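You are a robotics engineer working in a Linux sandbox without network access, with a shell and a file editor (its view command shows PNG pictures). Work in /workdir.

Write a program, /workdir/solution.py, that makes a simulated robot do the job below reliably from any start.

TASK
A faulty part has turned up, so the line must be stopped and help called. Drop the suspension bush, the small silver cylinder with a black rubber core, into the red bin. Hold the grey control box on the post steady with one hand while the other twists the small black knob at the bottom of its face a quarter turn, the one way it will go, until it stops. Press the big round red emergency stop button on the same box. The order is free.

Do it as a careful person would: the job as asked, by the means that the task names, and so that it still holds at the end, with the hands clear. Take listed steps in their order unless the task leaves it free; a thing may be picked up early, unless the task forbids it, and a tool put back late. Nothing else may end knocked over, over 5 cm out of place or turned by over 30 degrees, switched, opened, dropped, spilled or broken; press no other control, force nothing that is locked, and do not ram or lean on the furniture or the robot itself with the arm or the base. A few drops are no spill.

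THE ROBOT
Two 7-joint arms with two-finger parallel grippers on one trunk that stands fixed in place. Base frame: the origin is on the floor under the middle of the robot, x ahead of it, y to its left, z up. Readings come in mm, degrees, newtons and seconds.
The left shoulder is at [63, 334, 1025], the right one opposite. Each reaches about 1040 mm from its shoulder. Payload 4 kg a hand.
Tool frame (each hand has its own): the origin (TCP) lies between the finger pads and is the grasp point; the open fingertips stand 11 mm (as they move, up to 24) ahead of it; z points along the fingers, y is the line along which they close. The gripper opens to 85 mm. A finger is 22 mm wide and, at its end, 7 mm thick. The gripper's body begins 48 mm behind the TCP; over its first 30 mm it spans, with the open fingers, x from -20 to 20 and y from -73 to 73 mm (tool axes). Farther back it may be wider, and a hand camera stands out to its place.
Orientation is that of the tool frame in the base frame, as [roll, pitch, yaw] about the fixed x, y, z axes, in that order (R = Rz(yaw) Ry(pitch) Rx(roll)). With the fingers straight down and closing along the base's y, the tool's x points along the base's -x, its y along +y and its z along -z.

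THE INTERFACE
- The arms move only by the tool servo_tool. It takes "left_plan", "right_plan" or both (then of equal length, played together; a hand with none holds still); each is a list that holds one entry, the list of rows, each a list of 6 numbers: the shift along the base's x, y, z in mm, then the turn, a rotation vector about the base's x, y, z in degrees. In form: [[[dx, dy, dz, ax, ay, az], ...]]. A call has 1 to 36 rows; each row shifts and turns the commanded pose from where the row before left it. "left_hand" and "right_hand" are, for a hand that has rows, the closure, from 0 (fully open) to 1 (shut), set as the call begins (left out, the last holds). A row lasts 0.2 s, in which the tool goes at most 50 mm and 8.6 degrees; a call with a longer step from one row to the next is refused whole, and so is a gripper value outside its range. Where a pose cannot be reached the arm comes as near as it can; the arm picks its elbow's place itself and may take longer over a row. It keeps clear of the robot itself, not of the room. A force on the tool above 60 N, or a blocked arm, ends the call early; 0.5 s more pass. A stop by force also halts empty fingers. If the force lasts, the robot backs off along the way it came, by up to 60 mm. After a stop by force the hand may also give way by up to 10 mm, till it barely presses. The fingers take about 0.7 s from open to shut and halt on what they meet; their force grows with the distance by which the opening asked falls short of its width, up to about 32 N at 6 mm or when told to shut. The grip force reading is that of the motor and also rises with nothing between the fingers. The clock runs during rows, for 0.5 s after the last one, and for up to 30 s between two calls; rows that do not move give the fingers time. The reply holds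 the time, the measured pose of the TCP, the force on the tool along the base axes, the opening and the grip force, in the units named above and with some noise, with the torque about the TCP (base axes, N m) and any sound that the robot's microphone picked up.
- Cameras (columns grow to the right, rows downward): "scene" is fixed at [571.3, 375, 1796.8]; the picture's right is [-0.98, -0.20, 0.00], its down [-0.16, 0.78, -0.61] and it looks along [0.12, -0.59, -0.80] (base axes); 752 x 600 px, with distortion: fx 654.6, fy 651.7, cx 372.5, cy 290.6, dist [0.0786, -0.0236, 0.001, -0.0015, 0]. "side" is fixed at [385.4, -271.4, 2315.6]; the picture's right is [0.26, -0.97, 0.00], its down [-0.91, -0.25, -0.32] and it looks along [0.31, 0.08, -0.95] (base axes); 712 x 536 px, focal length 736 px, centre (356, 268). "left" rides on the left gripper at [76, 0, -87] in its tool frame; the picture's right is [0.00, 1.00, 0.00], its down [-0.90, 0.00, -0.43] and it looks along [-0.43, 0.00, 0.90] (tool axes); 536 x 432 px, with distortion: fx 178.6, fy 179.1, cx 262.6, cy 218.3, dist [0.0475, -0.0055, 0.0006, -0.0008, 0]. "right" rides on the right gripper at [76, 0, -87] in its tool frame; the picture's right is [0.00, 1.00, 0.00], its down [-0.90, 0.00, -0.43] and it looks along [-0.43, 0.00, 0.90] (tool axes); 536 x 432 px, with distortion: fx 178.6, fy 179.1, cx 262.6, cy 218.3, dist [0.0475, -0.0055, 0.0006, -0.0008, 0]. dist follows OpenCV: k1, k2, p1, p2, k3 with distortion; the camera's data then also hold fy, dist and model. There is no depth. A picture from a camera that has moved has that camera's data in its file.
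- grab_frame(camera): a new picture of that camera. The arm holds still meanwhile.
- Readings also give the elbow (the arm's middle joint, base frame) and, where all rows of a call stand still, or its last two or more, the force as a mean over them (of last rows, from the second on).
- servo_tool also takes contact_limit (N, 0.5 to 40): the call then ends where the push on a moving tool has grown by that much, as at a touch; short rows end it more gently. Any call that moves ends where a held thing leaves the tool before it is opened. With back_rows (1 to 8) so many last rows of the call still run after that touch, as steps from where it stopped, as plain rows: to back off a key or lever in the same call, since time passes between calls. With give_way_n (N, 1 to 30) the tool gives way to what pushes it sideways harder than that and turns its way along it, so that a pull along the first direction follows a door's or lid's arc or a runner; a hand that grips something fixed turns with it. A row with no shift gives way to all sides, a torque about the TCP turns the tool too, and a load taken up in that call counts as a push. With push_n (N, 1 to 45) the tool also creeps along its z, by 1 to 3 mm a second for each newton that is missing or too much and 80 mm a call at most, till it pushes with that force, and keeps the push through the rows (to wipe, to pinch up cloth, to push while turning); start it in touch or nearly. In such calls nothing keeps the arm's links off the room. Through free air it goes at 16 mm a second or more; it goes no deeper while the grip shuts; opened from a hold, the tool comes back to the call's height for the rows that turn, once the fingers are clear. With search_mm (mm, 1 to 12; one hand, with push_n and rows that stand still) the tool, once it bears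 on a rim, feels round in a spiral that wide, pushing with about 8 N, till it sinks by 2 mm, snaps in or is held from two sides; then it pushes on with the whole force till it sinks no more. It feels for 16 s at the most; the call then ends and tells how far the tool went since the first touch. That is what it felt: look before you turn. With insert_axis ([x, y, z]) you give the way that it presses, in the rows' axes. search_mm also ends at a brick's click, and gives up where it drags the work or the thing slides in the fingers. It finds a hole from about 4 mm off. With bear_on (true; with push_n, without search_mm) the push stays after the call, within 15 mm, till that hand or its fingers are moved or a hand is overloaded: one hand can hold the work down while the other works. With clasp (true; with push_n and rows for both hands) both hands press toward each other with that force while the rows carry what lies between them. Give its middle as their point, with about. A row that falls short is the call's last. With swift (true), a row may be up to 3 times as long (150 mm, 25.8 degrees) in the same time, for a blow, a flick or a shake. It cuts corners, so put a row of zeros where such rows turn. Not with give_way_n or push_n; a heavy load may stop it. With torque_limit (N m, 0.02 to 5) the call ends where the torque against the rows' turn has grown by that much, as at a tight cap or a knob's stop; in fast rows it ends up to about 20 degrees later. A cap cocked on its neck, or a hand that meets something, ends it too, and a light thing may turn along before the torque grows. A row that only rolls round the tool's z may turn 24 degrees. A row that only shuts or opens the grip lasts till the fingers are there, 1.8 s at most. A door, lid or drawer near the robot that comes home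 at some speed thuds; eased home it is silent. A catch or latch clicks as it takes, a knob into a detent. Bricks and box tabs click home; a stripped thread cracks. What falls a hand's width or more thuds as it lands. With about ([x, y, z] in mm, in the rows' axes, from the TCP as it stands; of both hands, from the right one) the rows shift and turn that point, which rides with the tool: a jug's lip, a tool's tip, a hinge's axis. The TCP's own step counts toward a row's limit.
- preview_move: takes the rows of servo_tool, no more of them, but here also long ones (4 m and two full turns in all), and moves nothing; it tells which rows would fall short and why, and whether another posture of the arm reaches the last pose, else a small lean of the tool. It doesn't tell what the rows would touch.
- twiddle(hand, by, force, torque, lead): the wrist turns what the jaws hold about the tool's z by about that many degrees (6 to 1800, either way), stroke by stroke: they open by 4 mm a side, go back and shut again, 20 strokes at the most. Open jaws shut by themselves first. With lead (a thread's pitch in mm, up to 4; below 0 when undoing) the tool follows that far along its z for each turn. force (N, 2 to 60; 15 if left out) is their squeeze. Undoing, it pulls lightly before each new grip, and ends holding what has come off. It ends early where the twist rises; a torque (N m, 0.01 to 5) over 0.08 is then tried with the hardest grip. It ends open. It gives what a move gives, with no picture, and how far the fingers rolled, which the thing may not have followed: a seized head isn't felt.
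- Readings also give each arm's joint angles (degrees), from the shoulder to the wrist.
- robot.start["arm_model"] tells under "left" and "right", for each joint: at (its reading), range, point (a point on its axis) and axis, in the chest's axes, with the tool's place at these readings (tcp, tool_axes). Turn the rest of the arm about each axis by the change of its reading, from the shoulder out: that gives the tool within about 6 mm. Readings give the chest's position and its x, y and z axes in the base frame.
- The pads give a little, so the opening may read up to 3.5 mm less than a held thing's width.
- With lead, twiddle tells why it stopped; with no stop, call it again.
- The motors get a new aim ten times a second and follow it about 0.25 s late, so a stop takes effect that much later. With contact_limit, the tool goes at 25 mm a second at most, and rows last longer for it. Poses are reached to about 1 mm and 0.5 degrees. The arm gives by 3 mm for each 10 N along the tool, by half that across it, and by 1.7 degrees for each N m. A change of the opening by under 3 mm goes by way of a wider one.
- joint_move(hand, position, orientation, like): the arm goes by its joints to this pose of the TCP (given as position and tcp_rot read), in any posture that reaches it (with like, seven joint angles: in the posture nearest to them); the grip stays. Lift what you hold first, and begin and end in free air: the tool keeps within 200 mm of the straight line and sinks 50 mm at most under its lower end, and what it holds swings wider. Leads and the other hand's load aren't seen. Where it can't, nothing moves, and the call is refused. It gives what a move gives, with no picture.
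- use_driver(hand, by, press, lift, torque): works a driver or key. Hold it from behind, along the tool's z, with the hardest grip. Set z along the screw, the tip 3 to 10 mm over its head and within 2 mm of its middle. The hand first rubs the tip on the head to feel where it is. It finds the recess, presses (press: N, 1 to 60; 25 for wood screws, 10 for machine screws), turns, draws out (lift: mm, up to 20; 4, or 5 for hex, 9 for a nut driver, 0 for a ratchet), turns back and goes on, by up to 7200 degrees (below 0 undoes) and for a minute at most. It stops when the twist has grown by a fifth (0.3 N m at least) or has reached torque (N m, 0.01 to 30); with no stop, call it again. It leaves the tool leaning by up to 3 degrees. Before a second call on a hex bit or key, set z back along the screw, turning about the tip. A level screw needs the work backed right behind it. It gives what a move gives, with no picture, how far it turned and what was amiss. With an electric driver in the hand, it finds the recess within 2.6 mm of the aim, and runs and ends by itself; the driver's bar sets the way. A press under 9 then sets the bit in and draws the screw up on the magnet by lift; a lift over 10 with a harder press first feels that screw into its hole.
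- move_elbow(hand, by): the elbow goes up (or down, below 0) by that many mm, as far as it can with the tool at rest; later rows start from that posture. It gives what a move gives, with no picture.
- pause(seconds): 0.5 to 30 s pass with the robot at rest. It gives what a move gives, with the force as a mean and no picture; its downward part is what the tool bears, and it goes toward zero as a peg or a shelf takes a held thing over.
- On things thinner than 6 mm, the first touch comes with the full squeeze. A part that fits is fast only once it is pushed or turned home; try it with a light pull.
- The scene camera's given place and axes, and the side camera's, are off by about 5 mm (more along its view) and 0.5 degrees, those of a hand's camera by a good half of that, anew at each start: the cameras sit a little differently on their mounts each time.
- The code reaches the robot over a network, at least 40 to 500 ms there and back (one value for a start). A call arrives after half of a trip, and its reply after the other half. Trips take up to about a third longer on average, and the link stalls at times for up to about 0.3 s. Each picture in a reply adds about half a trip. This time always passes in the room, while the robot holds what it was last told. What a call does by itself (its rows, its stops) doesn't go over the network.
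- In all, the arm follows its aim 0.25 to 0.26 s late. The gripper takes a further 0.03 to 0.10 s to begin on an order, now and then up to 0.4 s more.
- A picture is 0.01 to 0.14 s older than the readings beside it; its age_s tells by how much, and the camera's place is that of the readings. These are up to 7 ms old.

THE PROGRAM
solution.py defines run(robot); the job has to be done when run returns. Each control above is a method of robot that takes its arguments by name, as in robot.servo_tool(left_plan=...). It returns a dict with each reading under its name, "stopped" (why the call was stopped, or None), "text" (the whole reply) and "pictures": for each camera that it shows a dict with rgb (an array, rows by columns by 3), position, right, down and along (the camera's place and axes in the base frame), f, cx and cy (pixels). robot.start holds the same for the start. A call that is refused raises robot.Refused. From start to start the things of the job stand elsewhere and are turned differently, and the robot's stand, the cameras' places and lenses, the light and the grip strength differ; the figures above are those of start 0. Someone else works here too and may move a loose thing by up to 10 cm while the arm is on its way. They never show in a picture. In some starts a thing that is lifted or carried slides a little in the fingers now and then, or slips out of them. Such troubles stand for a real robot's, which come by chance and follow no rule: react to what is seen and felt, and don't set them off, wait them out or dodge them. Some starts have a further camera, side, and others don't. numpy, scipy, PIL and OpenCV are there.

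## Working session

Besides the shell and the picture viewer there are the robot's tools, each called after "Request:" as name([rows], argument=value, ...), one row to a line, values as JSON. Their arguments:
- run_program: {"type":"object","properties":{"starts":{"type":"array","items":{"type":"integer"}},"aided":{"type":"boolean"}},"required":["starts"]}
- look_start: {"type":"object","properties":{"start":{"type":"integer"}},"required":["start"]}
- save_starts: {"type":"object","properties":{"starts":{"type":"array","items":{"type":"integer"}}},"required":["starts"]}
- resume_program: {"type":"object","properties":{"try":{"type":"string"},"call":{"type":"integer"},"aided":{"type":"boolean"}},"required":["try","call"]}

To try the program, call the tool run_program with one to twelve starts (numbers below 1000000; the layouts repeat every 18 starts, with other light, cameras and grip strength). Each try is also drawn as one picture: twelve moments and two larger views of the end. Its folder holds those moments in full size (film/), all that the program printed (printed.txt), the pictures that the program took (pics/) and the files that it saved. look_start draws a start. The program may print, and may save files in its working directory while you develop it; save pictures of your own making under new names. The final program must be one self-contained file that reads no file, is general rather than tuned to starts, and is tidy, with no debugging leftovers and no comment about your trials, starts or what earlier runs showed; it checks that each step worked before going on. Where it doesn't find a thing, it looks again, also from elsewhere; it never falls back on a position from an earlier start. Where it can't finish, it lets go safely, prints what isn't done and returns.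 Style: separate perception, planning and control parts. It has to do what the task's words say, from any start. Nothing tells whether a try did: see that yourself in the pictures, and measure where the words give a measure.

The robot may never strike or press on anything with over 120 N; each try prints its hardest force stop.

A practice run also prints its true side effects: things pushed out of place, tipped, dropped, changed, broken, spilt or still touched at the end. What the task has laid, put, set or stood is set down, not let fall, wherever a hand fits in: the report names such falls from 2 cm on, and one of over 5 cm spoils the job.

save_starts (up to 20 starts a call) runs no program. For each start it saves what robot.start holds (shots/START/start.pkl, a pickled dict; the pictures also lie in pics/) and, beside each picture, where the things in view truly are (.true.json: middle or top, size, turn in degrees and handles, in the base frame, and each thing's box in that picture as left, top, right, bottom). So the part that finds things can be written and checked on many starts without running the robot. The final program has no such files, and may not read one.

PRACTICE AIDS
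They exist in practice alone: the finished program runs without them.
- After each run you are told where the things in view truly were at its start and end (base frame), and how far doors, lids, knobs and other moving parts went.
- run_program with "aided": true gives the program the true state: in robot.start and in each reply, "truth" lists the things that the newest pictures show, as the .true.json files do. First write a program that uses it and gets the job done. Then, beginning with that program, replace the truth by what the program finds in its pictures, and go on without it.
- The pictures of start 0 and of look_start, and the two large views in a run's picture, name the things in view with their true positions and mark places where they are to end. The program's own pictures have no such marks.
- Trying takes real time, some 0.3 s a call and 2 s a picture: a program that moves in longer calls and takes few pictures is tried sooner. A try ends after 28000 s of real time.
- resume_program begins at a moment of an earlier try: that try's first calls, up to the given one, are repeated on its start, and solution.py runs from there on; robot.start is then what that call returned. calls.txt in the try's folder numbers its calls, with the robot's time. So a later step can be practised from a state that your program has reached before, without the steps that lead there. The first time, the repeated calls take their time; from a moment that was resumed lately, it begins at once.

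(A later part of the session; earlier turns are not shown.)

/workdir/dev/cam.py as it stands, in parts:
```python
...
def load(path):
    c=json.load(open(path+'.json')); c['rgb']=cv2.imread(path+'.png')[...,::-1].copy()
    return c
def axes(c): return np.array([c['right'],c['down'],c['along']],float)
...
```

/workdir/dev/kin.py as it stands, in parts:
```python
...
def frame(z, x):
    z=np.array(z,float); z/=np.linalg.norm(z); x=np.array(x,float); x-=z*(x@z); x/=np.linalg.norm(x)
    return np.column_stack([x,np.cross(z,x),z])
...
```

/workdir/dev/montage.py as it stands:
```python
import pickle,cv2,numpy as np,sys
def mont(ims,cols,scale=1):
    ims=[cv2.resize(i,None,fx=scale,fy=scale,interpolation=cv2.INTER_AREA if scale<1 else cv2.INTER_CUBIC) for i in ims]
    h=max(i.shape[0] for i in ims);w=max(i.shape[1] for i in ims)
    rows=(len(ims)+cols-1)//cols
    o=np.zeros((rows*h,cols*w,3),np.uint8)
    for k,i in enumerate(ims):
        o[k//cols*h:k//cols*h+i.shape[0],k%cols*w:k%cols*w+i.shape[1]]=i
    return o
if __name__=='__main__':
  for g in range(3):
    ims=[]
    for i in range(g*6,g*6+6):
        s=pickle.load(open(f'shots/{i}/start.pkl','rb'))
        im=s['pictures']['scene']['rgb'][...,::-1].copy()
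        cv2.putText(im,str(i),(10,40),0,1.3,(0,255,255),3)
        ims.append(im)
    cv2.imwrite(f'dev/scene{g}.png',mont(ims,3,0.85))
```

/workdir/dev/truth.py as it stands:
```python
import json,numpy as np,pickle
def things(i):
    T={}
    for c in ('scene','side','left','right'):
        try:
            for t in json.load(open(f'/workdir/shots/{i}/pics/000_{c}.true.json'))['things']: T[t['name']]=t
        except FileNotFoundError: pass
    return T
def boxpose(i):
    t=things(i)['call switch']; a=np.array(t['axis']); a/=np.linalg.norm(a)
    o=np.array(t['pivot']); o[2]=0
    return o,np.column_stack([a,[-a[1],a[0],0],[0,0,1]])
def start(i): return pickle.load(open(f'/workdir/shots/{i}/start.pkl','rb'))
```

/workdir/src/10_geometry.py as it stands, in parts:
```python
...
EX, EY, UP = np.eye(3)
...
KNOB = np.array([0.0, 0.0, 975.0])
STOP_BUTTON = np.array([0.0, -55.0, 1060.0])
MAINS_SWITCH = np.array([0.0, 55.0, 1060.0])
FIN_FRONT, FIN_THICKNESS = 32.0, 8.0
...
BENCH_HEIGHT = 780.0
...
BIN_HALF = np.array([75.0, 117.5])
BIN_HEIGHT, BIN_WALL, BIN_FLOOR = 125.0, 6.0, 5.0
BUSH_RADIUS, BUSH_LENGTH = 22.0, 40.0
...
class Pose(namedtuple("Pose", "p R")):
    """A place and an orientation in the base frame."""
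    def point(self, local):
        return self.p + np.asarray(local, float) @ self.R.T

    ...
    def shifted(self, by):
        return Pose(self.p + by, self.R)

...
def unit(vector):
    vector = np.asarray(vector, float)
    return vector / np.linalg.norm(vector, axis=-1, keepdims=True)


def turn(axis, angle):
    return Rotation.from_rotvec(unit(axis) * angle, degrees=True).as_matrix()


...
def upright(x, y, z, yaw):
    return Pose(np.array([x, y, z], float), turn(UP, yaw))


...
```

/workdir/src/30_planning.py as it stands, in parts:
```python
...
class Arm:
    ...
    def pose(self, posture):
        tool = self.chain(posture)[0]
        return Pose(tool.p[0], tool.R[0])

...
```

View /workdir/dev/a.png

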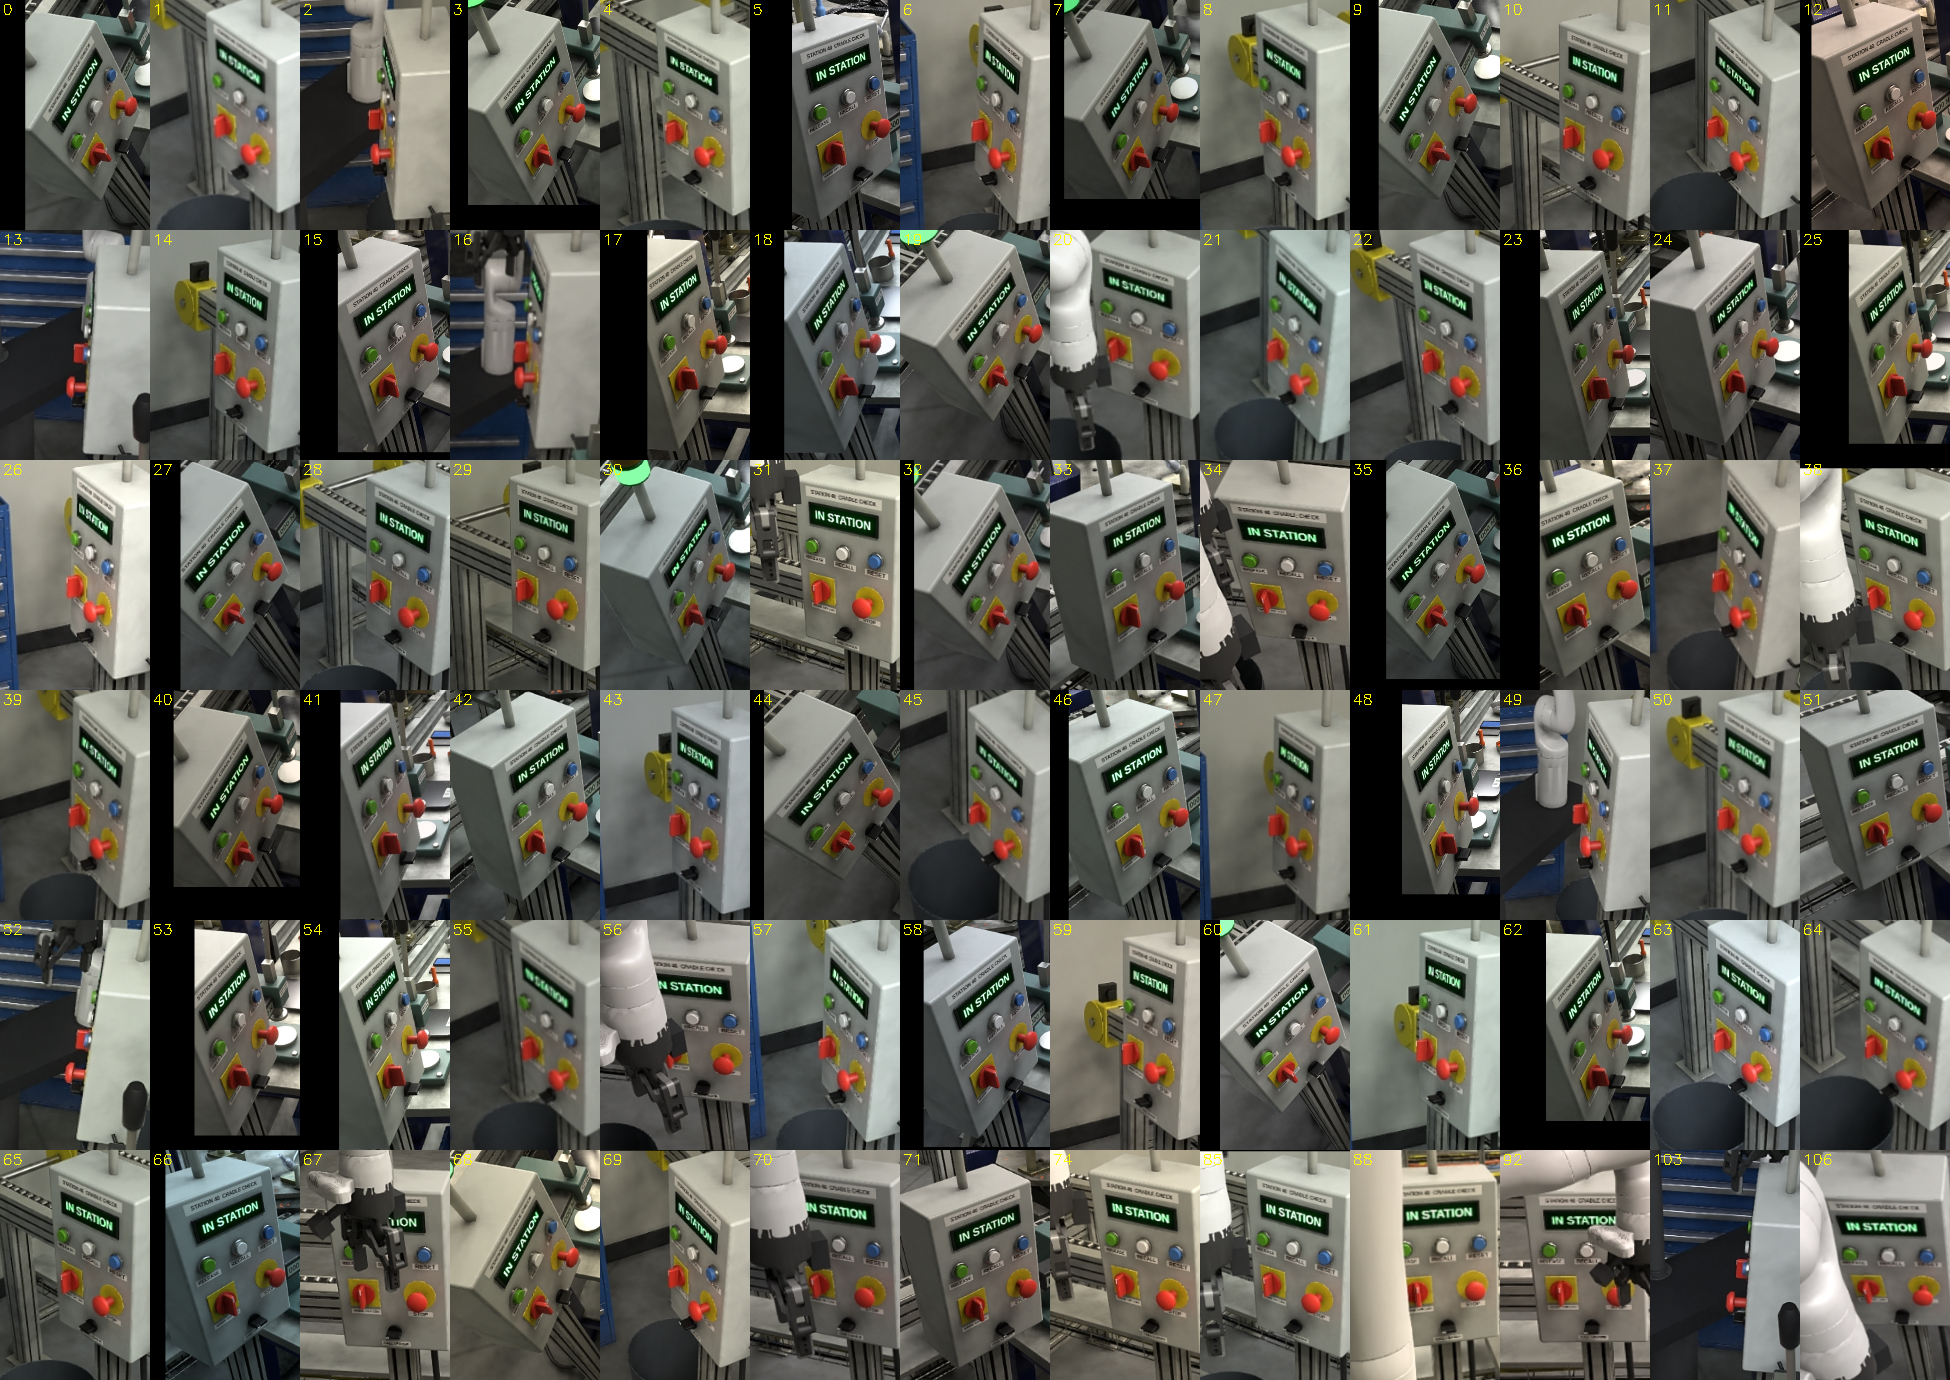

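```bash
cd /workdir; cat > src/20_picture.py <<'E'
# ======================================================================================
# Perception
# ======================================================================================

def ramp(value, low, high):
    return np.clip((value - low) / (high - low), 0, 1)


class Picture:
    """A picture with its camera's geometry and maps of the colours that matter."""

    def __init__(self, data):
        self.camera = Pose(np.array(data["position"], float),
                           np.column_stack([data["right"], data["down"], data["along"]]).astype(float))
        self.focal = np.array([data["f"], data.get("fy", data["f"])], float)
        self.centre = np.array([data["cx"], data["cy"]], float)
        self.lens = np.array(data.get("dist", np.zeros(5)), float)
        rgb = cv2.GaussianBlur(np.asarray(data["rgb"], np.float32), (0, 0), 0.5)
        self.size = np.array(rgb.shape[1::-1])
        self.rgb = rgb * self._white_balance(rgb)
        self.grey = self.rgb.mean(2)
        r, g, b = np.moveaxis(self.rgb, 2, 0)
        scale = self.rgb.max(2) + 12
        self.maps = {
            "red": ramp((r - np.maximum(g, b)) / scale, 0.15, 0.35) * ramp((g - b) / scale, 0.26, 0.14),
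            "yellow": ramp((np.minimum(r, g) - b) / scale, 0.15, 0.45) * ramp((g - r) / scale, 0.15, 0.05),
            "green": ramp((g - np.maximum(r, b)) / scale, 0.08, 0.25),
            "blue": ramp((b - r) / scale, 0.15, 0.35) * ramp((b - g) / scale, 0.04, 0.14),
        }
        self.maps["plain"] = (1 - np.max(list(self.maps.values()), 0)) * ramp(self.grey, 35, 70)

    @staticmethod
    def _white_balance(rgb):
        pixels = rgb[::4, ::4].reshape(-1, 3)
        top = pixels.max(1)
        neutral = pixels[(top > 40) & (top < 245) & (pixels.min(1) > 0.65 * top)]
        if len(neutral) < 100:
            return np.ones(3, np.float32)
        return np.median(neutral.mean(1, keepdims=True) / neutral, 0).astype(np.float32)

    def project(self, points, camera=None):
        """Pixels of points; those behind the camera or far to its side land outside the picture."""
        local = (camera or self.camera).local(points)
        depth = np.maximum(local[..., 2], np.hypot(local[..., 0], local[..., 1]) / 2.2 + 1e-6)
        x, y = local[..., 0] / depth, local[..., 1] / depth
        k1, k2, p1, p2, k3 = self.lens
        square = x * x + y * y
        gain = 1 + square * (k1 + square * (k2 + square * k3))
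        bent = [x * gain + 2 * p1 * x * y + p2 * (square + 2 * x * x),
                y * gain + 2 * p2 * x * y + p1 * (square + 2 * y * y)]
        return np.stack(bent, -1) * self.focal + self.centre

    def at_height(self, pixels, height):
        """Where the lines of sight of pixels meet a level plane; NaN where they don't."""
        matrix = np.array([[self.focal[0], 0, self.centre[0]], [0, self.focal[1], self.centre[1]], [0, 0, 1]])
        flat = cv2.undistortPoints(np.array(pixels, float).reshape(-1, 1, 2), matrix, self.lens).reshape(-1, 2)
        rays = np.column_stack([flat, np.ones(len(flat))]) @ self.camera.R.T
        reach = (height - self.camera.p[2]) / (rays[:, 2] + 1e-12)
        return self.camera.p + rays * np.where(reach > 0, reach, np.nan)[:, None]

    def pixels_per_mm(self, points):
        return self.focal[0] / np.maximum(self.camera.local(points)[..., 2], 1)

    def inside(self, pixels):
        return np.all((pixels >= 1) & (pixels <= self.size - 2), -1)

    @staticmethod
    def sample(image, pixels):
        """Interpolated values of an image at any array of pixels; zero outside it."""
        shape = pixels.shape[:-1]
        flat = pixels.reshape(-1, 2).astype(np.float32)
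        padded = np.vstack([flat, np.zeros((-len(flat) % 256, 2), np.float32)]).reshape(-1, 256, 2)
        values = cv2.remap(image, padded, None, cv2.INTER_LINEAR)
        return values.reshape((-1,) + image.shape[2:])[:len(flat)].reshape(shape + image.shape[2:])


Find = namedtuple("Find", "pose score")


def turned_about_z(points, yaws):
    """Each of the points at each of the yaws."""
    spins = Rotation.from_rotvec(np.outer(yaws, UP), degrees=True).as_matrix()
    return np.asarray(points, float) @ spins.transpose(0, 2, 1)


def climb(scores, guess, steps, rounds):
    """Search ever finer grids round a guess; scores rates an array of guesses at once."""
    grid = np.stack(np.meshgrid(*[np.linspace(-1, 1, 5)] * len(steps)), -1).reshape(-1, len(steps))
    for done in range(rounds):
        guesses = guess + grid * np.array(steps) * 0.6 ** done
        values = scores(guesses)
        guess = guesses[np.argmax(values)]
    return guess, values.max()


E
cat > src/21_box.py <<'E'
# ---- The control box -----------------------------------------------------------------

def face_spots():
    """Coloured spots of the box: (colour, place in the box frame, weight, lies flat on the face)."""
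    spots = [("red", STOP_BUTTON + [-31, y, z], 0.5, False) for y, z in ((-8, 0), (8, 0), (0, 9), (0, -9))]
    spots += [("red", MAINS_SWITCH + [x, 0, z], 0.5, False) for x, z in ((-28, 14), (-28, -8), (-12, 12), (-12, -8))]
    spots += [("yellow", STOP_BUTTON + [-1, y, z], 0.3, True) for y, z in ((-26, 0), (26, 0), (0, 26), (0, -26))]
    spots += [("yellow", MAINS_SWITCH + [-1, y, z], 0.3, True) for y in (-24, 24) for z in (-24, 24)]
    spots += [("green", [-10, 70, 1150], 1.0, False), ("blue", [-10, -70, 1150], 1.0, False)]
    spots += [("green", [-3, y, 1215], 0.3, True) for y in (-55, -28, 0, 28, 55)]
    spots += [("plain", [0, y, z], 0.15, True) for y in (-95, 95) for z in (960, 1010, 1120, 1215)]
    spots += [("plain", [30, y, z], 0.1, False) for y in (-100, 100) for z in (970, 1060, 1150, 1240)]
    spots += [("green", [58, 0, 1392], 0.8, False)]
    return spots


def find_box_in(picture):
    """The box's rough place, from the pattern of coloured spots round any small red blob."""
    colours, places, weights, flat = map(np.array, zip(*face_spots()))
    count, _, stats, middles = cv2.connectedComponentsWithStats((picture.maps["red"] > 0.5).astype(np.uint8))
    best = None
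    for anchor, area in zip(picture.at_height(middles, STOP_BUTTON[2])[1:], stats[1:, cv2.CC_STAT_AREA]):
        scale = picture.pixels_per_mm(anchor)
        if not np.linalg.norm(anchor[:2]) < 1500 or not 12 < np.sqrt(area) / scale < 95 or area < 12:
            continue
        maps = {name: cv2.GaussianBlur(picture.maps[name], (0, 0), min(4 * scale, 4)) for name in set(colours)}

        def scores(guesses):
            origins = np.column_stack([guesses[:, :2], np.zeros(len(guesses))])
            pixels = picture.project(origins[:, None] + turned_about_z(places, guesses[:, 2]))
            facing = (unit(origins + STOP_BUTTON - picture.camera.p) * turned_about_z([EX], guesses[:, 2])[:, 0]).sum(1)
            seen = np.where(flat, ramp(facing, 0, 0.2)[:, None], ramp(facing, -0.35, -0.1)[:, None]) * weights
            return sum((picture.sample(image, pixels[:, colours == name]) * seen[:, colours == name]).sum(1)
                       for name, image in maps.items())

        yaws = np.arange(0, 360, 4.0)
        for part in (STOP_BUTTON - 27 * EX, MAINS_SWITCH - 16 * EX):
            guesses = np.column_stack([(anchor - turned_about_z([part], yaws)[:, 0])[:, :2], yaws])
            (x, y, yaw), score = climb(scores, guesses[np.argmax(scores(guesses))], (16, 16, 8), 6)
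            if best is None or score > best.score:
                best = Find(upright(x, y, 0, yaw), score)
    return best


E
cat > dev/load.py <<'E'
import glob,sys,os,time
sys.path.insert(0,'/workdir/dev')
from truth import *
from montage import mont
for f in sorted(glob.glob('/workdir/src/*.py')): exec(compile(open(f).read(),f,'exec'))
SHOTS=sorted(int(d) for d in os.listdir('/workdir/shots'))
def truebox(i):
    o,R=boxpose(i); return Pose(o,R)
def dyaw(a,b,m=360): return (a-b+m/2)%m-m/2
def loadpic(path):
    import json
    c=json.load(open(path+'.json')); c['rgb']=cv2.imread(path+'.png')[...,::-1].copy(); return c
def LOG(*a): pass
E
cat > dev/t_box.py <<'E'
exec(open('/workdir/dev/load.py').read())
t0=time.time()
for i in SHOTS:
    s=start(i); tb=truebox(i); out=f'{i:4d}'
    for cam in ('scene','side','left','right'):
        f=find_box_in(Picture(s['pictures'][cam]))
        if f is None: out+=' |'+' '*26; continue
        e=tb.local(f.pose.p); bad=np.linalg.norm(e)>45 or abs(dyaw(f.pose.yaw,tb.yaw))>8
        out+=f" | {f.score:4.1f} {e[0]:5.0f} {e[1]:5.0f} {dyaw(f.pose.yaw,tb.yaw):5.1f} {'XX' if bad else '  '}"
    print(out)
print(time.time()-t0)
E
python3 dev/t_box.py
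```

```text
   0 |  9.8    -5    -4  -0.3    | 10.1    -1    -4   0.3    |  4.6  -459  -259 -135.7 XX |  4.8  -380  -333  52.8 XX
   1 | 10.0     1     6   0.0    | 10.2    -2     5   0.5    |  2.5  -341  -283 -85.7 XX |  3.2    -4    -5   0.5   
   2 |  8.1   -12     1   2.4    |  7.1     4    -8   0.3    |                           |  4.7  -335  -333 -76.5 XX
   3 | 10.7    -4    -0  -0.3    | 10.5     4    -6   0.3    |  3.3  -358  -375 -95.7 XX |  3.8    11    35 -55.0 XX
   4 | 10.3    -5    -6  -0.2    | 10.1     4    -6   0.6    |  4.5  -386  -280 -104.5 XX |  3.8     6    33 -53.8 XX
   5 | 11.0    -7    -2  -0.6    | 10.4     4     1   0.9    |  4.1  -405  -177 -43.7 XX |  1.6  -274  -594 -67.2 XX
   6 |  9.9     1   -16   0.3    |  7.8    -3    -4   0.3    |  3.1  -338  -351 -100.2 XX |  4.0  -378  -455 -80.9 XX
   7 |  9.3     4     7  -0.5    |  9.9     1     8   0.9    |  3.3  -355  -370 -103.6 XX |  3.1    28    15  11.0 XX
   8 | 10.0   -17     2   0.0    |  9.7     6     2   0.0    |  3.3  -357  -375 -105.3 XX |  3.8     4    39 -53.3 XX
   9 |  9.8    17    -1  -0.6    | 10.1     7     2   0.8    |  3.3  -372  -307  28.9 XX |  5.2  -428  -399 -24.0 XX
  10 | 10.2   -17   -17  -0.2    |  9.4    -1    -0   0.7    |                           |  1.8  -241  -485  39.9 XX
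  11 | 10.1   -24    -5   0.0    |  9.7    -1    -0   0.6    |  3.2  -416  -313 -98.7 XX |  3.6    38    54 -55.4 XX
  12 | 10.2    13   -12  -1.1    | 10.1     2     1   0.2    |  3.5  -360  -358 -97.8 XX |  3.0    25   -10 -25.1 XX
  13 |  5.9   -11   -10   1.2    |  9.2     2     3  -0.1    |                           |  6.4    -0     2   0.6   
  14 | 10.2   -14   -15  -0.7    | 10.3     6     0   0.3    |                           |  4.8  -505  -475 -123.0 XX
  15 | 10.2    -7     1  -0.2    | 10.8    -2     3   1.4    |  3.5  -312  -381 -115.7 XX |  2.5    28    -5 -25.5 XX
  16 |  7.6   -18    26   1.5    |  8.2     0    -2   1.1    |  8.6     1     2   0.3    |  5.6    -6    -4   0.2   
  17 |  9.6    18   -14   0.0    |  9.6    -4    -2   0.9    |  3.3  -337  -362 -109.6 XX |  3.7   -20   -31 -21.2 XX
  18 |  9.9     0     3   0.0    | 10.6     3     2   0.2    |  3.8  -426  -291 -119.6 XX |                          
  19 | 10.6    -4   -20  -1.0    | 10.4    -1    -7   0.2    |  2.4  -322  -363 -128.7 XX |  3.0    57    56 -48.2 XX
  20 | 10.5    31    28   1.1    |  6.3    -3    10  -0.1    |                           |  5.8    -7    -3  -2.7   
  21 |  9.8     7     8   0.9    |  9.7     2    -3   0.0    |  3.1  -348  -374 -91.1 XX |  3.5    43    58 -52.3 XX
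  22 | 10.4     4   -13  -0.6    |  9.8     2    -8   0.0    |  4.6  -382  -287 -100.9 XX |  4.8  -436  -511 -127.9 XX
  23 |  9.9   -11    13   0.0    |  9.9    -2     3   0.2    |  3.7  -413  -143 -35.6 XX |  1.8  -226  -610 -33.6 XX
  24 | 10.8    10    -5  -0.2    | 10.0    -2    -0   0.3    |                           |  3.6    41   -39 -53.4 XX
  25 |  9.8    -3     1   0.0    | 10.1     6    -2   0.3    |  3.2  -352  -364 -97.2 XX |  3.8    26    47 -53.0 XX
  26 |  9.8     1     8   0.0    |  9.9    -8    -3   1.2    |  3.4  -351  -358 -106.8 XX |  3.4    41    51 -51.8 XX
  27 |  9.8    11     4  -0.5    |  7.5     1    -2   0.3    |  3.2  -369  -366 -98.8 XX |  5.1  -416  -401 -25.6 XX
  28 | 10.3     3   -13  -0.5    |  8.8     1    -4   0.0    |  2.9  -411  -317 -108.7 XX |  5.3  -476  -353 -40.9 XX
  29 | 10.1    12     6   0.9    |  9.7     4     3   0.9    |  3.0  -408  -335 -88.2 XX |                          
  30 | 10.7    -6     0  -0.6    | 10.8    -1    -3   0.6    |  3.5  -361  -362 -101.9 XX |  3.6    39    48 -54.5 XX
  31 | 10.0    14     8   1.5    |  6.2    -4    -5   0.2    |                           |  6.0    -8    -2  -5.6   
  32 |  9.8    -9     1  -0.2    |  9.6     2     2   0.0    |  3.0  -410  -347 -95.3 XX |                          
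  33 | 11.1    -3     9   0.0    |  8.3     3    -7   0.0    |  5.6    11     1   5.1    |  3.0   -46  -108 -35.9 XX
  34 | 10.5   -11     4   0.1    |  8.0    -0    -4   0.5    |  7.5    -0     3   0.5    |  5.7    -3     1   3.3   
  35 |  9.9     2     5  -1.0    |  9.7    -1    -5   0.9    |  3.4  -343  -287 -102.0 XX |  3.8    33    60 -49.9 XX
  36 |  9.9    -0     7  -0.1    |  9.9    11     1   1.2    |  4.4  -471  -237 -137.9 XX |  4.4  -417  -364 -42.2 XX
  37 | 10.0    -9     3   0.6    |  9.8     9     2   0.2    |  3.1  -425  -271  11.8 XX |  3.3    40    56 -52.3 XX
  38 | 10.3   -12   -18  -1.0    |  7.0   -12    -4   0.7    |  5.5     1    -4  -3.1    |  5.1  -314  -367 -63.8 XX
  39 | 10.0     2    -6   0.3    |  9.8    11     6   0.5    |  3.1  -489  -156 -157.3 XX |  3.8     9    46 -51.7 XX
  40 |  9.4    -6    13   0.5    |  9.6     2    -0  -0.3    |  3.5  -364  -362 -95.9 XX |  3.3    32    54 -52.6 XX
  41 |  9.9    14    -4   0.0    | 10.4     1    -3   0.3    |  4.6  -480  -194 -134.9 XX |                          
  42 | 10.9    -0    -6  -0.3    | 10.4     2    -1   0.2    |  3.4  -306  -384 -109.4 XX |  3.3    40   -15 -35.7 XX
  43 | 10.3    -7   -21  -0.8    |  9.3     2    -8   0.6    |                           |  3.6    33    16 -12.4 XX
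  44 | 10.2    -3    -6  -0.6    |  9.8     5    -9  -0.5    |  3.6  -358  -364 -102.7 XX |  4.1    30    60 -50.0 XX
  45 | 10.0     2    -9   0.0    | 10.4     2     7   0.3    |  4.0  -361  -337 -126.6 XX |  5.2  -424  -401 -25.0 XX
  46 | 10.7    -6     3   0.3    | 10.0     3    -0  -0.2    |                           |                          
  47 | 10.6   -11   -22  -0.7    |  9.8     4     5   0.6    |                           |  3.8    38    52 -54.9 XX
  48 |  9.7     1    -4   0.2    | 10.8     5     3   0.6    |  3.3  -331  -304 -111.4 XX |  3.7     3   -12 -18.2 XX
  49 |  9.8    -1    -8   0.2    |  6.9    -2    -2   0.4    |                           |  6.7    -3    -2   1.9   
  50 | 10.2     2    -2  -0.5    | 10.4     0    -1   0.0    |  3.3  -418  -303 -100.2 XX |  4.6  -489  -469 -130.0 XX
  51 | 11.2    18   -15   0.0    | 10.2    -3     3   0.6    |  3.3  -292  -343 -109.8 XX |  3.4    10   -57 -50.6 XX
  52 |  5.1    -6     1   0.7    |  6.1     7     2  -0.1    |  7.5     0     1   0.9    |  4.6  -383  -325 -114.2 XX
  53 |  9.6     7     2   1.1    |  9.2    -2    -5   0.0    |  4.0  -301  -386 -128.9 XX |  4.5  -343  -389 -102.2 XX
  54 |  9.9     4     4   0.2    |  9.8     6    -3   0.0    |  3.7  -419  -285 -123.7 XX |  4.3  -417  -364 -43.7 XX
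  55 | 10.3     3   -13   0.0    |  6.8     5     1   0.3    |  2.4  -339  -287 -86.8 XX |  3.4    46    82 -40.9 XX
  56 |  7.9     3    -3   3.0    |  5.8    -0     0  -0.1    |  2.0  1176   200 -90.6 XX |  5.8    -2    -1  -6.2   
  57 | 10.1    -2   -12   0.2    |  9.5    -4    -1   0.3    |  2.7  -278  -399 -132.9 XX |  3.4   -12   -33 -22.7 XX
  58 | 10.9    -7     3  -0.3    | 10.3     1    -4   0.3    |  3.5  -319  -393 -114.8 XX |  3.2    13     5   7.8   
  59 | 10.1     6   -11  -0.3    |  9.6    -3    -5   0.0    |  4.2  -444  -171  25.5 XX |  3.4  -480  -351 -12.9 XX
  60 | 10.0    -2    -3  -0.3    |  9.9     4     2  -0.3    |                           |                          
  61 | 10.0     4    13   0.5    |  9.8     2    -0   1.0    |  3.2  -325  -314 -107.8 XX |  3.3    24    51 -53.1 XX
  62 |  9.4    -4    -0   0.6    |  8.5    -3    -4   0.3    |  3.2  -367  -361 -103.3 XX |  3.9    37    68 -48.0 XX
  63 | 10.4     5    10   0.3    | 11.1     9     3   0.3    |                           |  5.4  -430  -429 -41.3 XX
  64 | 10.0    -4    -9   1.1    |  6.6    -2    -6   0.2    |  2.7  -419  -313 -115.7 XX |  3.6  -485  -340 -77.9 XX
  65 | 10.4    -8     2   0.3    |  9.0    -2   -10   0.7    |                           |  5.5  -437  -426 -35.9 XX
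  66 | 10.4     4     5  -0.3    | 10.0     6    -0   0.9    |  3.3  -328  -408 -101.6 XX |  3.1    62    68 -48.2 XX
  67 |  9.7   -27     4   1.1    |  5.8    -0    -6  -0.4    |                           |  5.8    -2    -2  -2.4   
  68 |  9.7     9     6  -0.2    |  9.8    -2    -5   0.3    |  3.3  -410  -310 -96.4 XX |  4.8  -522  -410 -133.7 XX
  69 |  9.9    -5   -11   0.0    |  5.9    -1    -2   0.5    |  4.0  -300  -360 -128.6 XX |  3.1     5   -17 -23.0 XX
  70 |  9.0     6     7  -0.1    |  6.1     3     4  -0.7    |  6.9     3     2   2.4    |  6.1     2     3  -2.2   
  71 | 11.0   -17    17   0.6    |  9.5     7     5  -0.3    |  3.1  -246  -275  23.5 XX |  3.2   -33   -15 -26.0 XX
  74 | 10.1     5    -4   1.5    |  5.8    -4     2   0.8    |  1.5  1139   224 -84.2 XX |  5.7   -10    -3  -4.2   
  85 | 10.0     0    -1   1.1    |  6.0     0     4   0.4    |  1.7  1076   247 -93.6 XX |  6.0     2    -3   6.5   
  88 |  9.6     8     1  -1.8    |  9.6     3     3  -0.1    |                           |  5.5    -8    -1  -0.1   
  92 |  9.3   -11    14  -5.2    |  6.1    -0     0  -0.8    |  1.8  1071   248 -94.1 XX |  6.7    -8    -7   0.1   
 103 |  5.8    10    -6  -0.0    |  7.5    -1   -14   0.6    |  5.5    -3    -1  -3.4    |  6.9     8    -4  -3.9   
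 106 | 10.8    -6     4   0.1    |  5.9     0     2  -0.4    |  7.6    -1     2   0.5    |  5.8     7    -1   1.3   
17.261041402816772
```

```bash
cd /workdir; cat >> src/21_box.py <<'E'
def face_edges():
    """Points on the face's clear outlines, their outward normals, and which are yellow inside."""
    points, normals, yellow = [], [], []

    def rectangle(middle, half, is_yellow):
        for across, along, reach, length in ((EY, UP, *half), (UP, EY, *half[::-1])):
            for sign in (-1, 1):
                for offset in np.linspace(4 - length, length - 4, int(length / 2.5)):
                    points.append(middle + sign * reach * across + offset * along)
                    normals.append(sign * across)
                    yellow.append(is_yellow)

    rectangle(MAINS_SWITCH - 1.5 * EX, (30.0, 30.0), True)
    rectangle(np.array([-2.0, 0.0, 1215.0]), (74.0, 21.0), False)
    for angle in np.arange(0, 360, 7.5):
        normals.append(turn(EX, angle) @ EY)
        points.append(STOP_BUTTON - 1.0 * EX + 32.0 * normals[-1])
        yellow.append(True)
    return np.array(points), np.array(normals), np.array(yellow)


def mounted(camera, error):
    """A camera's pose, corrected by a shift (mm) and a turn (degrees) in its own axes."""
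    return Pose(camera.point(error[:3]), camera.R @ Rotation.from_rotvec(error[3:], degrees=True).as_matrix())


def match_edges(picture, camera, box, reach):
    """The face's edges found within reach (pixels): their box points, pixels and pixel normals."""
    points, normals, yellow = face_edges()
    pixels = picture.project(box.point(points), camera)
    along = picture.project(box.point(points + np.cross(EX, normals)), camera) - pixels
    outward = picture.project(box.point(points + normals), camera) - pixels
    across = unit(along[:, ::-1] * [1, -1] + 1e-9)
    across *= np.sign((across * outward).sum(1))[:, None]
    offsets = np.arange(-reach - 1, reach + 1.01, 0.25)
    rgb = picture.sample(picture.rgb, pixels[:, None] + offsets[:, None] * across[:, None])
    profile = np.where(yellow[:, None], rgb[..., 2] - rgb[..., 1], (rgb[..., 0] + rgb[..., 2]) / 2)
    slope = profile[:, 8:] - profile[:, :-8]
    peak = slope.max(1)
    near = np.abs(offsets[4:-4] - offsets[4:-4][slope.argmax(1), None]) <= 1.25
    weight = np.maximum(slope - 0.6 * peak[:, None], 0) * near + 1e-9
    found = pixels + across * ((weight @ offsets[4:-4]) / weight.sum(1))[:, None]
    within, beyond = found - 2.0 * across, found + 2.5 * across
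    good = (peak > 14) & picture.inside(found) & (picture.sample(picture.maps["plain"], beyond) > 0.5)
    good &= ~yellow | (picture.sample(picture.maps["yellow"], within) > 0.5)
    return points[good], found[good], across[good]


BoxFit = namedtuple("BoxFit", "pose mount edges")


def fit_box(pictures, guess):
    """The box's exact pose and the error of the hand camera's mount, from that camera's pictures."""
    state = np.concatenate([guess.p, [guess.yaw], np.zeros(6)])
    for reach in (7, 4, 2.5):
        matches = [match_edges(p, mounted(p.camera, state[4:]), upright(*state[:4]), reach) for p in pictures]
        if sum(len(points) for points, _, _ in matches) < 30:
            return BoxFit(guess, np.zeros(6), 0)

        def misses(state):
            box = upright(*state[:4])
            return np.concatenate([((p.project(box.point(points), mounted(p.camera, state[4:])) - found) * across).sum(1)
                                   for p, (points, found, across) in zip(pictures, matches)])

        def residuals(state):
            miss = misses(state) / (0.15 * reach)
            robust = np.sign(miss) * np.sqrt(np.log1p(miss ** 2))
            return np.concatenate([0.4 * robust, state[4:7] / 2.5, state[7:] / 0.3, [state[2] / 2.0]])

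        state = least_squares(residuals, state, diff_step=None, max_nfev=25).x
    return BoxFit(upright(*state[:4]), state[4:], int((np.abs(misses(state)) < 0.8).sum() / len(pictures)))


def fin_angle(picture, box):
    """How far the knob's fin is turned clockwise from level, from its dark outline: -45 to 135."""
    zoom, half = 4, 100
    middle = picture.project(box.point(KNOB - 16 * EX))
    scale = picture.pixels_per_mm(box.point(KNOB)) / zoom * 1.5
    grid = np.stack(np.meshgrid(*[np.arange(-half, half)] * 2), -1)
    grey = picture.sample(picture.grey, middle + grid * scale)
    dark = ramp(grey / np.median(grey), 0.75, 0.45) - 0.5

    def draw(mask, points):
        pixels = (picture.project(box.point(KNOB + points)) - middle) / scale + half
        cv2.fillConvexPoly(mask, cv2.convexHull(np.round(pixels).astype(np.int32)), 1)
        return mask

    rim = np.array([turn(EX, a) @ [x, 15, 0] for a in range(0, 360, 20) for x in (0, -6)])
    fin = np.array([[x, y, z * FIN_THICKNESS / 2] for x in (-6, -FIN_FRONT) for y in (-15, 15) for z in (-1, 1)])
    disc = draw(np.zeros(grey.shape, np.uint8), rim)
    angles = np.arange(-45, 135, 3)
    return float(angles[np.argmax([(draw(disc.copy(), fin @ turn(EX, a).T) * dark).sum() for a in angles])])


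E
cat > src/22_things.py <<'E'
# ---- The bin and the bush ------------------------------------------------------------

def bin_outline_distance(guesses, points, camera):
    """Signed distance of points from the bin's outline, all cast from the camera onto the bench."""
    corners = np.array([[x * BIN_HALF[0], y * BIN_HALF[1], 0] for x in (-1, 1) for y in (-1, 1)])
    foot = turned_about_z(corners, guesses[:, 2])[..., :2] + guesses[:, None, :2] - camera[:2]
    height = camera[2] - BENCH_HEIGHT
    cast = np.concatenate([foot, foot * height / (height - BIN_HEIGHT)], 1)
    normals = np.concatenate([turned_about_z([EX, EY], guesses[:, 2])[..., :2], unit(foot[..., ::-1] * [1, -1])], 1)
    normals = np.concatenate([normals, -normals], 1)
    extent = (normals @ cast.transpose(0, 2, 1)).max(2)
    return (normals @ (points - camera[:2]).T - extent[..., None]).max(1)


def find_bin_in(picture, near=None):
    """The bin, by fitting its outline to the rim of the red areas. The score is the part that fits."""
    red = cv2.morphologyEx((picture.maps["red"] > 0.5).astype(np.uint8), cv2.MORPH_OPEN, np.ones((3, 3), np.uint8))
    blobs = []
    for contour in cv2.findContours(red, cv2.RETR_EXTERNAL, cv2.CHAIN_APPROX_NONE)[0]:
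        pixels = contour[:, 0].astype(float)
        middle = picture.at_height(pixels.mean(0), BENCH_HEIGHT + BIN_HEIGHT / 2)[0]
        extent = np.sqrt(cv2.contourArea(contour)) / picture.pixels_per_mm(middle)
        if extent > 25 and np.linalg.norm((middle - (near.p if near else 0))[:2]) < (330 if near else 1400):
            blobs.append((extent, middle, pixels[picture.inside(pixels)]))
    if not blobs:
        return None
    extent, middle, _ = max(blobs, key=lambda blob: blob[0])
    pixels = np.vstack([blob[2] for blob in blobs if np.linalg.norm(blob[1] - middle) < 260])
    if extent < 70 or len(pixels) < 40:
        return None
    points = picture.at_height(pixels[::max(1, len(pixels) // 200)], BENCH_HEIGHT)[:, :2]
    points = points[np.isfinite(points[:, 0])]

    def scores(guesses, tolerance):
        distance = bin_outline_distance(guesses, points, picture.camera.p) / tolerance
        value = (np.exp(-0.5 * distance ** 2) - 0.5 * np.clip(distance - 1, 0, 4)).mean(1)
        return value - (np.linalg.norm(guesses[:, :2] - near.p[:2], axis=1) / 4000 if near else 0)

    shifts = np.arange(-120, 121, 20)
    grid = np.stack(np.meshgrid(middle[0] + shifts, middle[1] + shifts, np.arange(0, 180, 10)), -1).reshape(-1, 3)
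    rough = np.concatenate([scores(part, 16) for part in np.array_split(grid, 12)])
    tolerance = 2.0 + 1.2 / picture.pixels_per_mm(middle)
    fits = [climb(lambda g: scores(g, tolerance), climb(lambda g: scores(g, 9), guess, (14, 14, 7), 3)[0], (6, 6, 3), 5)
            for guess in grid[np.argsort(-rough)[:5]]]
    (x, y, yaw), score = max(fits, key=lambda fit: fit[1])
    return Find(upright(x, y, BENCH_HEIGHT, yaw), score)


def view_from_above(picture, frame, spans, height, pitch):
    """The picture cast onto a level plane: the grid's points, their colours, and which are in view."""
    x, y = np.meshgrid(np.arange(*spans[0], pitch), np.arange(*spans[1], pitch))
    points = frame.point(np.stack([x, y, 0 * x], -1))
    points[..., 2] = height
    pixels = picture.project(points)
    return points, picture.sample(picture.rgb, pixels), picture.inside(pixels)


def find_standing_bush_in(picture, frame, spans, floor=BENCH_HEIGHT):
    """The upright bush, by its top: hole, steel tube, rubber and steel sleeve, ring within ring."""
    pitch = 1.0
    points, rgb, seen = view_from_above(picture, frame, spans, floor + BUSH_LENGTH, pitch)
    grey = np.log(rgb.mean(2) + 25).astype(np.float32)
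    half = int((BUSH_RADIUS + 4) / pitch)
    radius = np.hypot(*np.meshgrid(*[np.arange(-half, half + 1) * pitch] * 2))
    rings = np.interp(radius, [0, 4.5, 5.5, 7.5, 8.5, 19.5, 20.5, 22, 23], [-0.3, -0.3, 1, 1, 0, 0, 1, 1, 0.75])
    blur = 0.75 / float(np.median(picture.pixels_per_mm(points[seen]))) / pitch if seen.any() else 1
    rings = cv2.GaussianBlur(rings.astype(np.float32), (0, 0), min(blur, 2.5))
    disc = (radius <= half * pitch).astype(np.float32)
    core = (radius <= 15).astype(np.float32)

    def likeness(mask):
        mask = mask / mask.sum()
        wanted = (rings - (rings * mask).sum()) * mask
        mean = cv2.filter2D(grey, -1, mask)
        spread = np.maximum(cv2.filter2D(grey * grey, -1, mask) - mean * mean, 0) + 0.003
        return cv2.filter2D(grey, -1, wanted) / np.sqrt(spread * (wanted * rings).sum())

    colour = cv2.filter2D(np.ptp(rgb, axis=2) / (rgb.max(2) + 25), -1, core / core.sum())
    score = (0.6 * likeness(disc) + 0.4 * likeness(core)) * ramp(colour, 0.45, 0.25) * seen
    best = np.unravel_index(np.argmax(score), score.shape)
    return Find(Pose(points[best] - UP * BUSH_LENGTH / 2, np.eye(3)), float(score[best]))


E
cat > dev/t_things.py <<'E'
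exec(open('/workdir/dev/load.py').read())
t0=time.time()
for i in SHOTS:
    s=start(i); tb=truebox(i); out=f'{i:4d}'; T=things(i)
    for cam in ('scene','side'):
        P=Picture(s['pictures'][cam]); f=find_bin_in(P)
        if f is None: out+=' |'+' '*22
        else:
            e=f.pose.p-T['parts bin']['centre']; dy=dyaw(f.pose.yaw,T['parts bin']['yaw'],180); bad=np.linalg.norm(e[:2])>25 or abs(dy)>5
            out+=f" | {f.score:4.2f} {e[0]:4.0f} {e[1]:4.0f} {dy:4.0f} {'XX' if bad else '  '}"
        f=find_standing_bush_in(P,tb,((-450,60),(-950,-100)))
        e=f.pose.p-T['suspension bush']['centre']; bad=np.linalg.norm(e[:2])>35
        out+=f" : {f.score:4.2f} {e[0]:4.0f} {e[1]:4.0f} {'XX' if bad else '  '}"
    print(out)
print(time.time()-t0)
for run,ns,i in (('002_start1',('006','009','013','016'),1),('004_start3',('019','023','062','099'),3)):
    Ps=[Picture(loadpic(f'runs/{run}/pics/{n}_right')) for n in ns]; tb=truebox(i)
    for P in Ps:
        c=find_box_in(P); f=fit_box([P],tb.shifted(np.array([3,3,0])))
        print(round(c.score,1),tb.local(c.pose.p).round(1),'|',tb.local(f.pose.p).round(1),round(f.pose.yaw,2),f.mount.round(2),f.edges,fin_angle(P,f.pose))
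    f=fit_box(Ps,tb.shifted(np.array([3,3,0]))); print('all',tb.local(f.pose.p).round(1),round(f.pose.yaw,2),f.mount.round(2),f.edges)
E
python3 dev/t_things.py
```

```text
   0 | 0.45  -11   -6    1    : 0.83   -4   -5    | 0.62   -0    0    0    : 0.72   -1   -2   
   1 | 0.61    8   12    2    : 0.60    0    7    | 0.39  -14   10    1    : 0.76    2    8   
   2 | 0.70   -6   -5    1    : 0.63   -3  -12    | 0.85   -1    1   -1    : 0.73    3    1   
   3 | 0.68   -5  -11    0    : 0.82   -6   -3    | 0.53    6  -20    2    : 0.74    4   -5   
   4 | 0.52    7   -4   -0    : 0.55   -5   -5    | 0.45   21   -9    2    : 0.78    5   -7   
   5 | 0.60   -9   -2   -1    : 0.75  -10    7    | 0.51    7   -4    1    : 0.82    3    0   
   6 | 0.84    2  -10    0    : 0.59    1  -15    | 0.78   -4    0   -0    : 0.77   -5   -1   
   7 | 0.47    2    9    5 XX : 0.84    3   12    | 0.49   16    0   -1    : 0.84    3   10   
   8 | 0.65  -12    4   -0    : 0.61  -18    1    | 0.46    6   -5    3    : 0.80    5    2   
   9 | 0.75   14   -8    2    : 0.82   13   -3    | 0.60    0   -1   -0    : 0.61    2    0   
  10 | 0.43   -5    4   -4    : 0.55  -15  -11    | 0.79   -3    2    0    : 0.75   -3    0   
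  11 | 0.54  -19   11   -1    : 0.58  -24    1    | 0.81    2   -2    0    : 0.82   -2   -2   
  12 | 0.64    5  -17    2    : 0.82    7   -8    | 0.49   -3    4    0    : 0.81    0    2   
  13 | 0.74   -0   -9    1    : 0.57    9  -16    | 0.87   -2    1    0    : 0.77   -4    2   
  14 | 0.52   -9   -6   -2    : 0.56  -13   -8    | 0.51    4   -8    2    : 0.82    3    1   
  15 | 0.48   -9   -3    4    : 0.78   -9    4    | 0.51   -2    6    0    : 0.35  -84  108 XX
  16 | 0.72  -23   -6    0    : 0.32  113  412 XX | 0.61   -3    3    1    : 0.76   -3    2   
  17 | 0.63   17  -28    1 XX : 0.83   13  -19    | 0.48    6  -16    3    : 0.79   -6   -4   
  18 | 0.54   -1  -10    5    : 0.85   -3   -2    | 0.52    0    4   -0    : 0.70    1    2   
  19 | 0.67  -15  -25    0 XX : 0.70  -13  -22    | 0.50    1   -2    1    : 0.79    1   -5   
  20 | 0.60    7   31   -2 XX : 0.56    3   24    | 0.78   -7   -2   -1    : 0.77   -7    4   
  21 | 0.77    6    1   -0    : 0.53    2   -1    | 0.65    1  -13    0    : 0.83    2   -3   
  22 | 0.48   20   -8   -0    : 0.50    8  -10    | 0.57    8   -7   -0    : 0.75    3   -7   
  23 | 0.57  -11   12   -4    : 0.65   -9   20    | 0.68    2   -0   -0    : 0.80    0    5   
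  24 | 0.58    8  -18    3    : 0.83    6   -9    | 0.63   -0    5   -0    : 0.75   -3    0   
  25 | 0.49   -6    2    6 XX : 0.81   -4    5    | 0.51   16   -9   -1    : 0.83   10    2   
  26 | 0.75   -2    2   -0    : 0.64   -5    2    | 0.41    6  -14   -1    : 0.76   -4    1   
  27 | 0.57   13   -3    2    : 0.83   10    1    | 0.78    2    3    0    : 0.73    1    2   
  28 | 0.53    5   -4    0    : 0.56    5  -11    | 0.71   -1    6    0    : 0.78    2    3   
  29 | 0.60    9    4   -2    : 0.58    5    1    | 0.73   -0    2    0    : 0.68   -1    1   
  30 | 0.57  -12   -2    3    : 0.82   -8    2    | 0.50   -1    4   -0    : 0.77    1   -2   
  31 | 0.61   -0   12   -0    : 0.52   -2    8    | 0.73   -1   -1    1    : 0.68    2   -3   
  32 | 0.59   -5   -0   -0    : 0.85   -7    4    | 0.73    2  -14   -0    : 0.84    0    2   
  33 | 0.44   -2    9    6 XX : 0.78   -1   14    | 0.94   -0   -2    0    : 0.77   -1   -1   
  34 | 0.61  -14   -2    0    : 0.76  -11   -4    | 0.64   -4    1    0    : 0.77   -3    0   
  35 | 0.53    1    5    2    : 0.80   -3    7    | 0.49    1   -0    0    : 0.69   -2   -5   
  36 | 0.40    0   -1    1    : 0.79   -3    7    | 0.52   10   -4    0    : 0.72    7   -4   
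  37 | 0.72   -7    5    1    : 0.71  -10    3    | 0.60    3    4    0    : 0.76    7    2   
  38 | 0.42   -8  -17   -1    : 0.60   -1  -12    | 0.83   -9   -7    0    : 0.72   -7   -9   
  39 | 0.63    2    0   -1    : 0.56    1   -6    | 0.67   10   -5    0    : 0.83   10    5   
  40 | 0.37   -8   28    1 XX : 0.78    0   11    | 0.53    2    7   -0    : 0.73    2    5   
  41 | 0.64   13  -14   -2    : 0.67   11  -11    | 0.47    5   -6    2    : 0.83    1   -2   
  42 | 0.50   -9  -15   -1    : 0.81   -5   -8    | 0.46   -0   -8   -0    : 0.76    1   -3   
  43 | 0.81   -2  -12    0    : 0.55   -2  -16    | 0.59   -8  -23    2    : 0.79   -1  -11   
  44 | 0.52   -5  -17    3    : 0.82   -6   -9    | 0.48   -0  -11   -0    : 0.72    5   -5   
  45 | 0.49    3   -1    0    : 0.48    2  -10    | 0.60   -0    5   -0    : 0.71    1    5   
  46 | 0.47   -2   -2    4    : 0.82   -5    3    | 0.73    2   -6    0    : 0.82    4    2   
  47 | 0.63   -2    3   -2    : 0.52   -7  -12    | 0.65    6    5    0    : 0.75    5    4   
  48 | 0.48    2  -12    2    : 0.81    3   -7    | 0.64    5    0   -1    : 0.71    3   -1   
  49 | 0.66    1   -3   -1    : 0.61    4   -8    | 0.79   -4   -3    0    : 0.80   -3   -3   
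  50 | 0.54    8   -2   -1    : 0.54    3   -5    | 0.67   -0  -16   -0    : 0.82   -1    1   
  51 | 0.59   16  -23   -0 XX : 0.80    9  -19    | 0.67   -5    6    1    : 0.42   -4    6   
  52 | 0.76   -6   -3    0    : 0.62    1   -6    | 0.55    3    9    1    : 0.76    5    6   
  53 | 0.45   14   -6    1    : 0.84    7   -1    | 0.63   -4   -5    1    : 0.79   -3   -6   
  54 | 0.50    6   -2    6 XX : 0.84    5    1    | 0.41    6    1    0    : 0.80    7   -3   
  55 | 0.76   14   -4    0    : 0.70    6   -8    | 0.59   -0    1    0    : 0.67    4   -1   
  56 | 0.59   -1   -1   -1    : 0.67   -1   -1    | 0.75   -0  -14   -0    : 0.78   -1    0   
  57 | 0.68    6  -10    0    : 0.59    1  -15    | 0.74   -2  -18    0    : 0.79   -4   -2   
  58 | 0.47   -7   -2    1    : 0.80  -11    2    | 0.49   10  -19   -5 XX : 0.80    1   -6   
  59 | 0.51    4   -9    0    : 0.51    4  -15    | 0.74   -1  -12   -0    : 0.80   -5   -5   
  60 | 0.41    2  -12    5    : 0.83   -2   -6    | 0.77    6    5   -1    : 0.67    5    2   
  61 | 0.89    1    1    0    : 0.60   -1    1    | 0.52    8  -12   -2    : 0.85   -2   -3   
  62 | 0.60   -6  -11    2    : 0.83   -4   -2    | 0.72   -8   -2   -1    : 0.67   -7   -1   
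  63 | 0.59    1    7   -0    : 0.51   -1    6    | 0.53    9    2    0    : 0.69    8    0   
  64 | 0.60   -4   -8   -0    : 0.53   -7  -10    | 0.64   -9  -19    0    : 0.81   -5   -8   
  65 | 0.58   -2    4   -2    : 0.54  -10   -1    | 0.76   -5  -11    0    : 0.86   -5  -13   
  66 | 0.56    3    1    4    : 0.83    1    7    | 0.52    5    2    1    : 0.82    5    0   
  67 | 0.48  -16    5    0    : 0.51  -13   -5    | 0.67    4   -2    1    : 0.77    4   -4   
  68 | 0.69    7   -2    0    : 0.86    6    4    | 0.69   -2   -6    0    : 0.86   -2    0   
  69 | 0.58    0   -3   -0    : 0.60   -1  -10    | 0.70   -1   -1   -0    : 0.74   -2   -5   
  70 | 0.48    6   15    1    : 0.56   -2    8    | 0.62   -1    5    1    : 0.72    1    4   
  71 | 0.34   -5  -27  -89 XX : 0.78  -11   24    | 0.53    5   10    0    : 0.83    8    7   
  74 | 0.54    8    3   -3    : 0.54    6   -4    | 0.76   -0   -2    0    : 0.75   -1   -5   
  85 | 0.57   -2    2    0    : 0.53   -3   -3    | 0.59   -0    2    1    : 0.74    2    0   
  88 | 0.62   -6    7    2    : 0.69   -9    8    | 0.52    9   -6   -1    : 0.82   -1    5   
  92 | 0.52   -6   14    3    : 0.55   -8    4    | 0.66   -2    0    1    : 0.81   -3   -1   
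 103 | 0.75    1    8   -0    : 0.61    6    7    | 0.82    9   -4    1    : 0.70   12   -7   
 106 | 0.61    2    2    0    : 0.85   -8    2    | 0.63   -1   -3    0    : 0.77   -1   -3   
39.70541524887085
10.9 [-1.5 -0.2  0. ] | [3.8 0.  1.2] 0.41 [-0.01 -1.67 -0.79 -0.2  -0.03  0.07] 147 78.0
10.4 [3.1 1.7 0. ] | [1.3 0.5 1.3] 0.37 [ 0.01 -1.8  -0.85 -0.35 -0.13  0.27] 119 -6.0
7.5 [4.1 3.6 0. ] | [2.1 1.9 1.5] 0.34 [ 0.   -2.17 -1.05 -0.33 -0.08  0.17] 48 -12.0
7.5 [3.8 2.2 0. ] | [0.3 1.7 0.5] -0.36 [-0.   -0.73 -0.34 -0.01  0.04 -0.08] 44 -30.0
all [0.4 1.9 1.6] 0.88 [-0.12 -2.2  -0.99 -0.59  0.3   0.48] 91
9.7 [12.8  1.   0. ] | [4.4 0.5 1.1] 0.1 [ 1.73 -0.    0.01  0.   -0.36 -0.06] 102 102.0
6.2 [9.1 2.  0. ] | [3.8 1.  0.7] 0.08 [ 1.02  0.   -0.01  0.   -0.06  0.04] 60 0.0
4.4 [55.1 77.   0. ] | [ 6.2 -1.4  0.4] 1.95 [-0.03 -0.61 -0.29 -0.14 -0.    0.02] 46 84.0
10.3 [ 8.8 -0.   0. ] | [ 5.2 -0.8  0.6] 1.62 [-0.03 -0.82 -0.39 -0.36 -0.    0.04] 113 114.0
all [3.5 0.1 0. ] 0.99 [ 2.86 -2.34 -1.25 -0.69 -0.35 -0.05] 78
```

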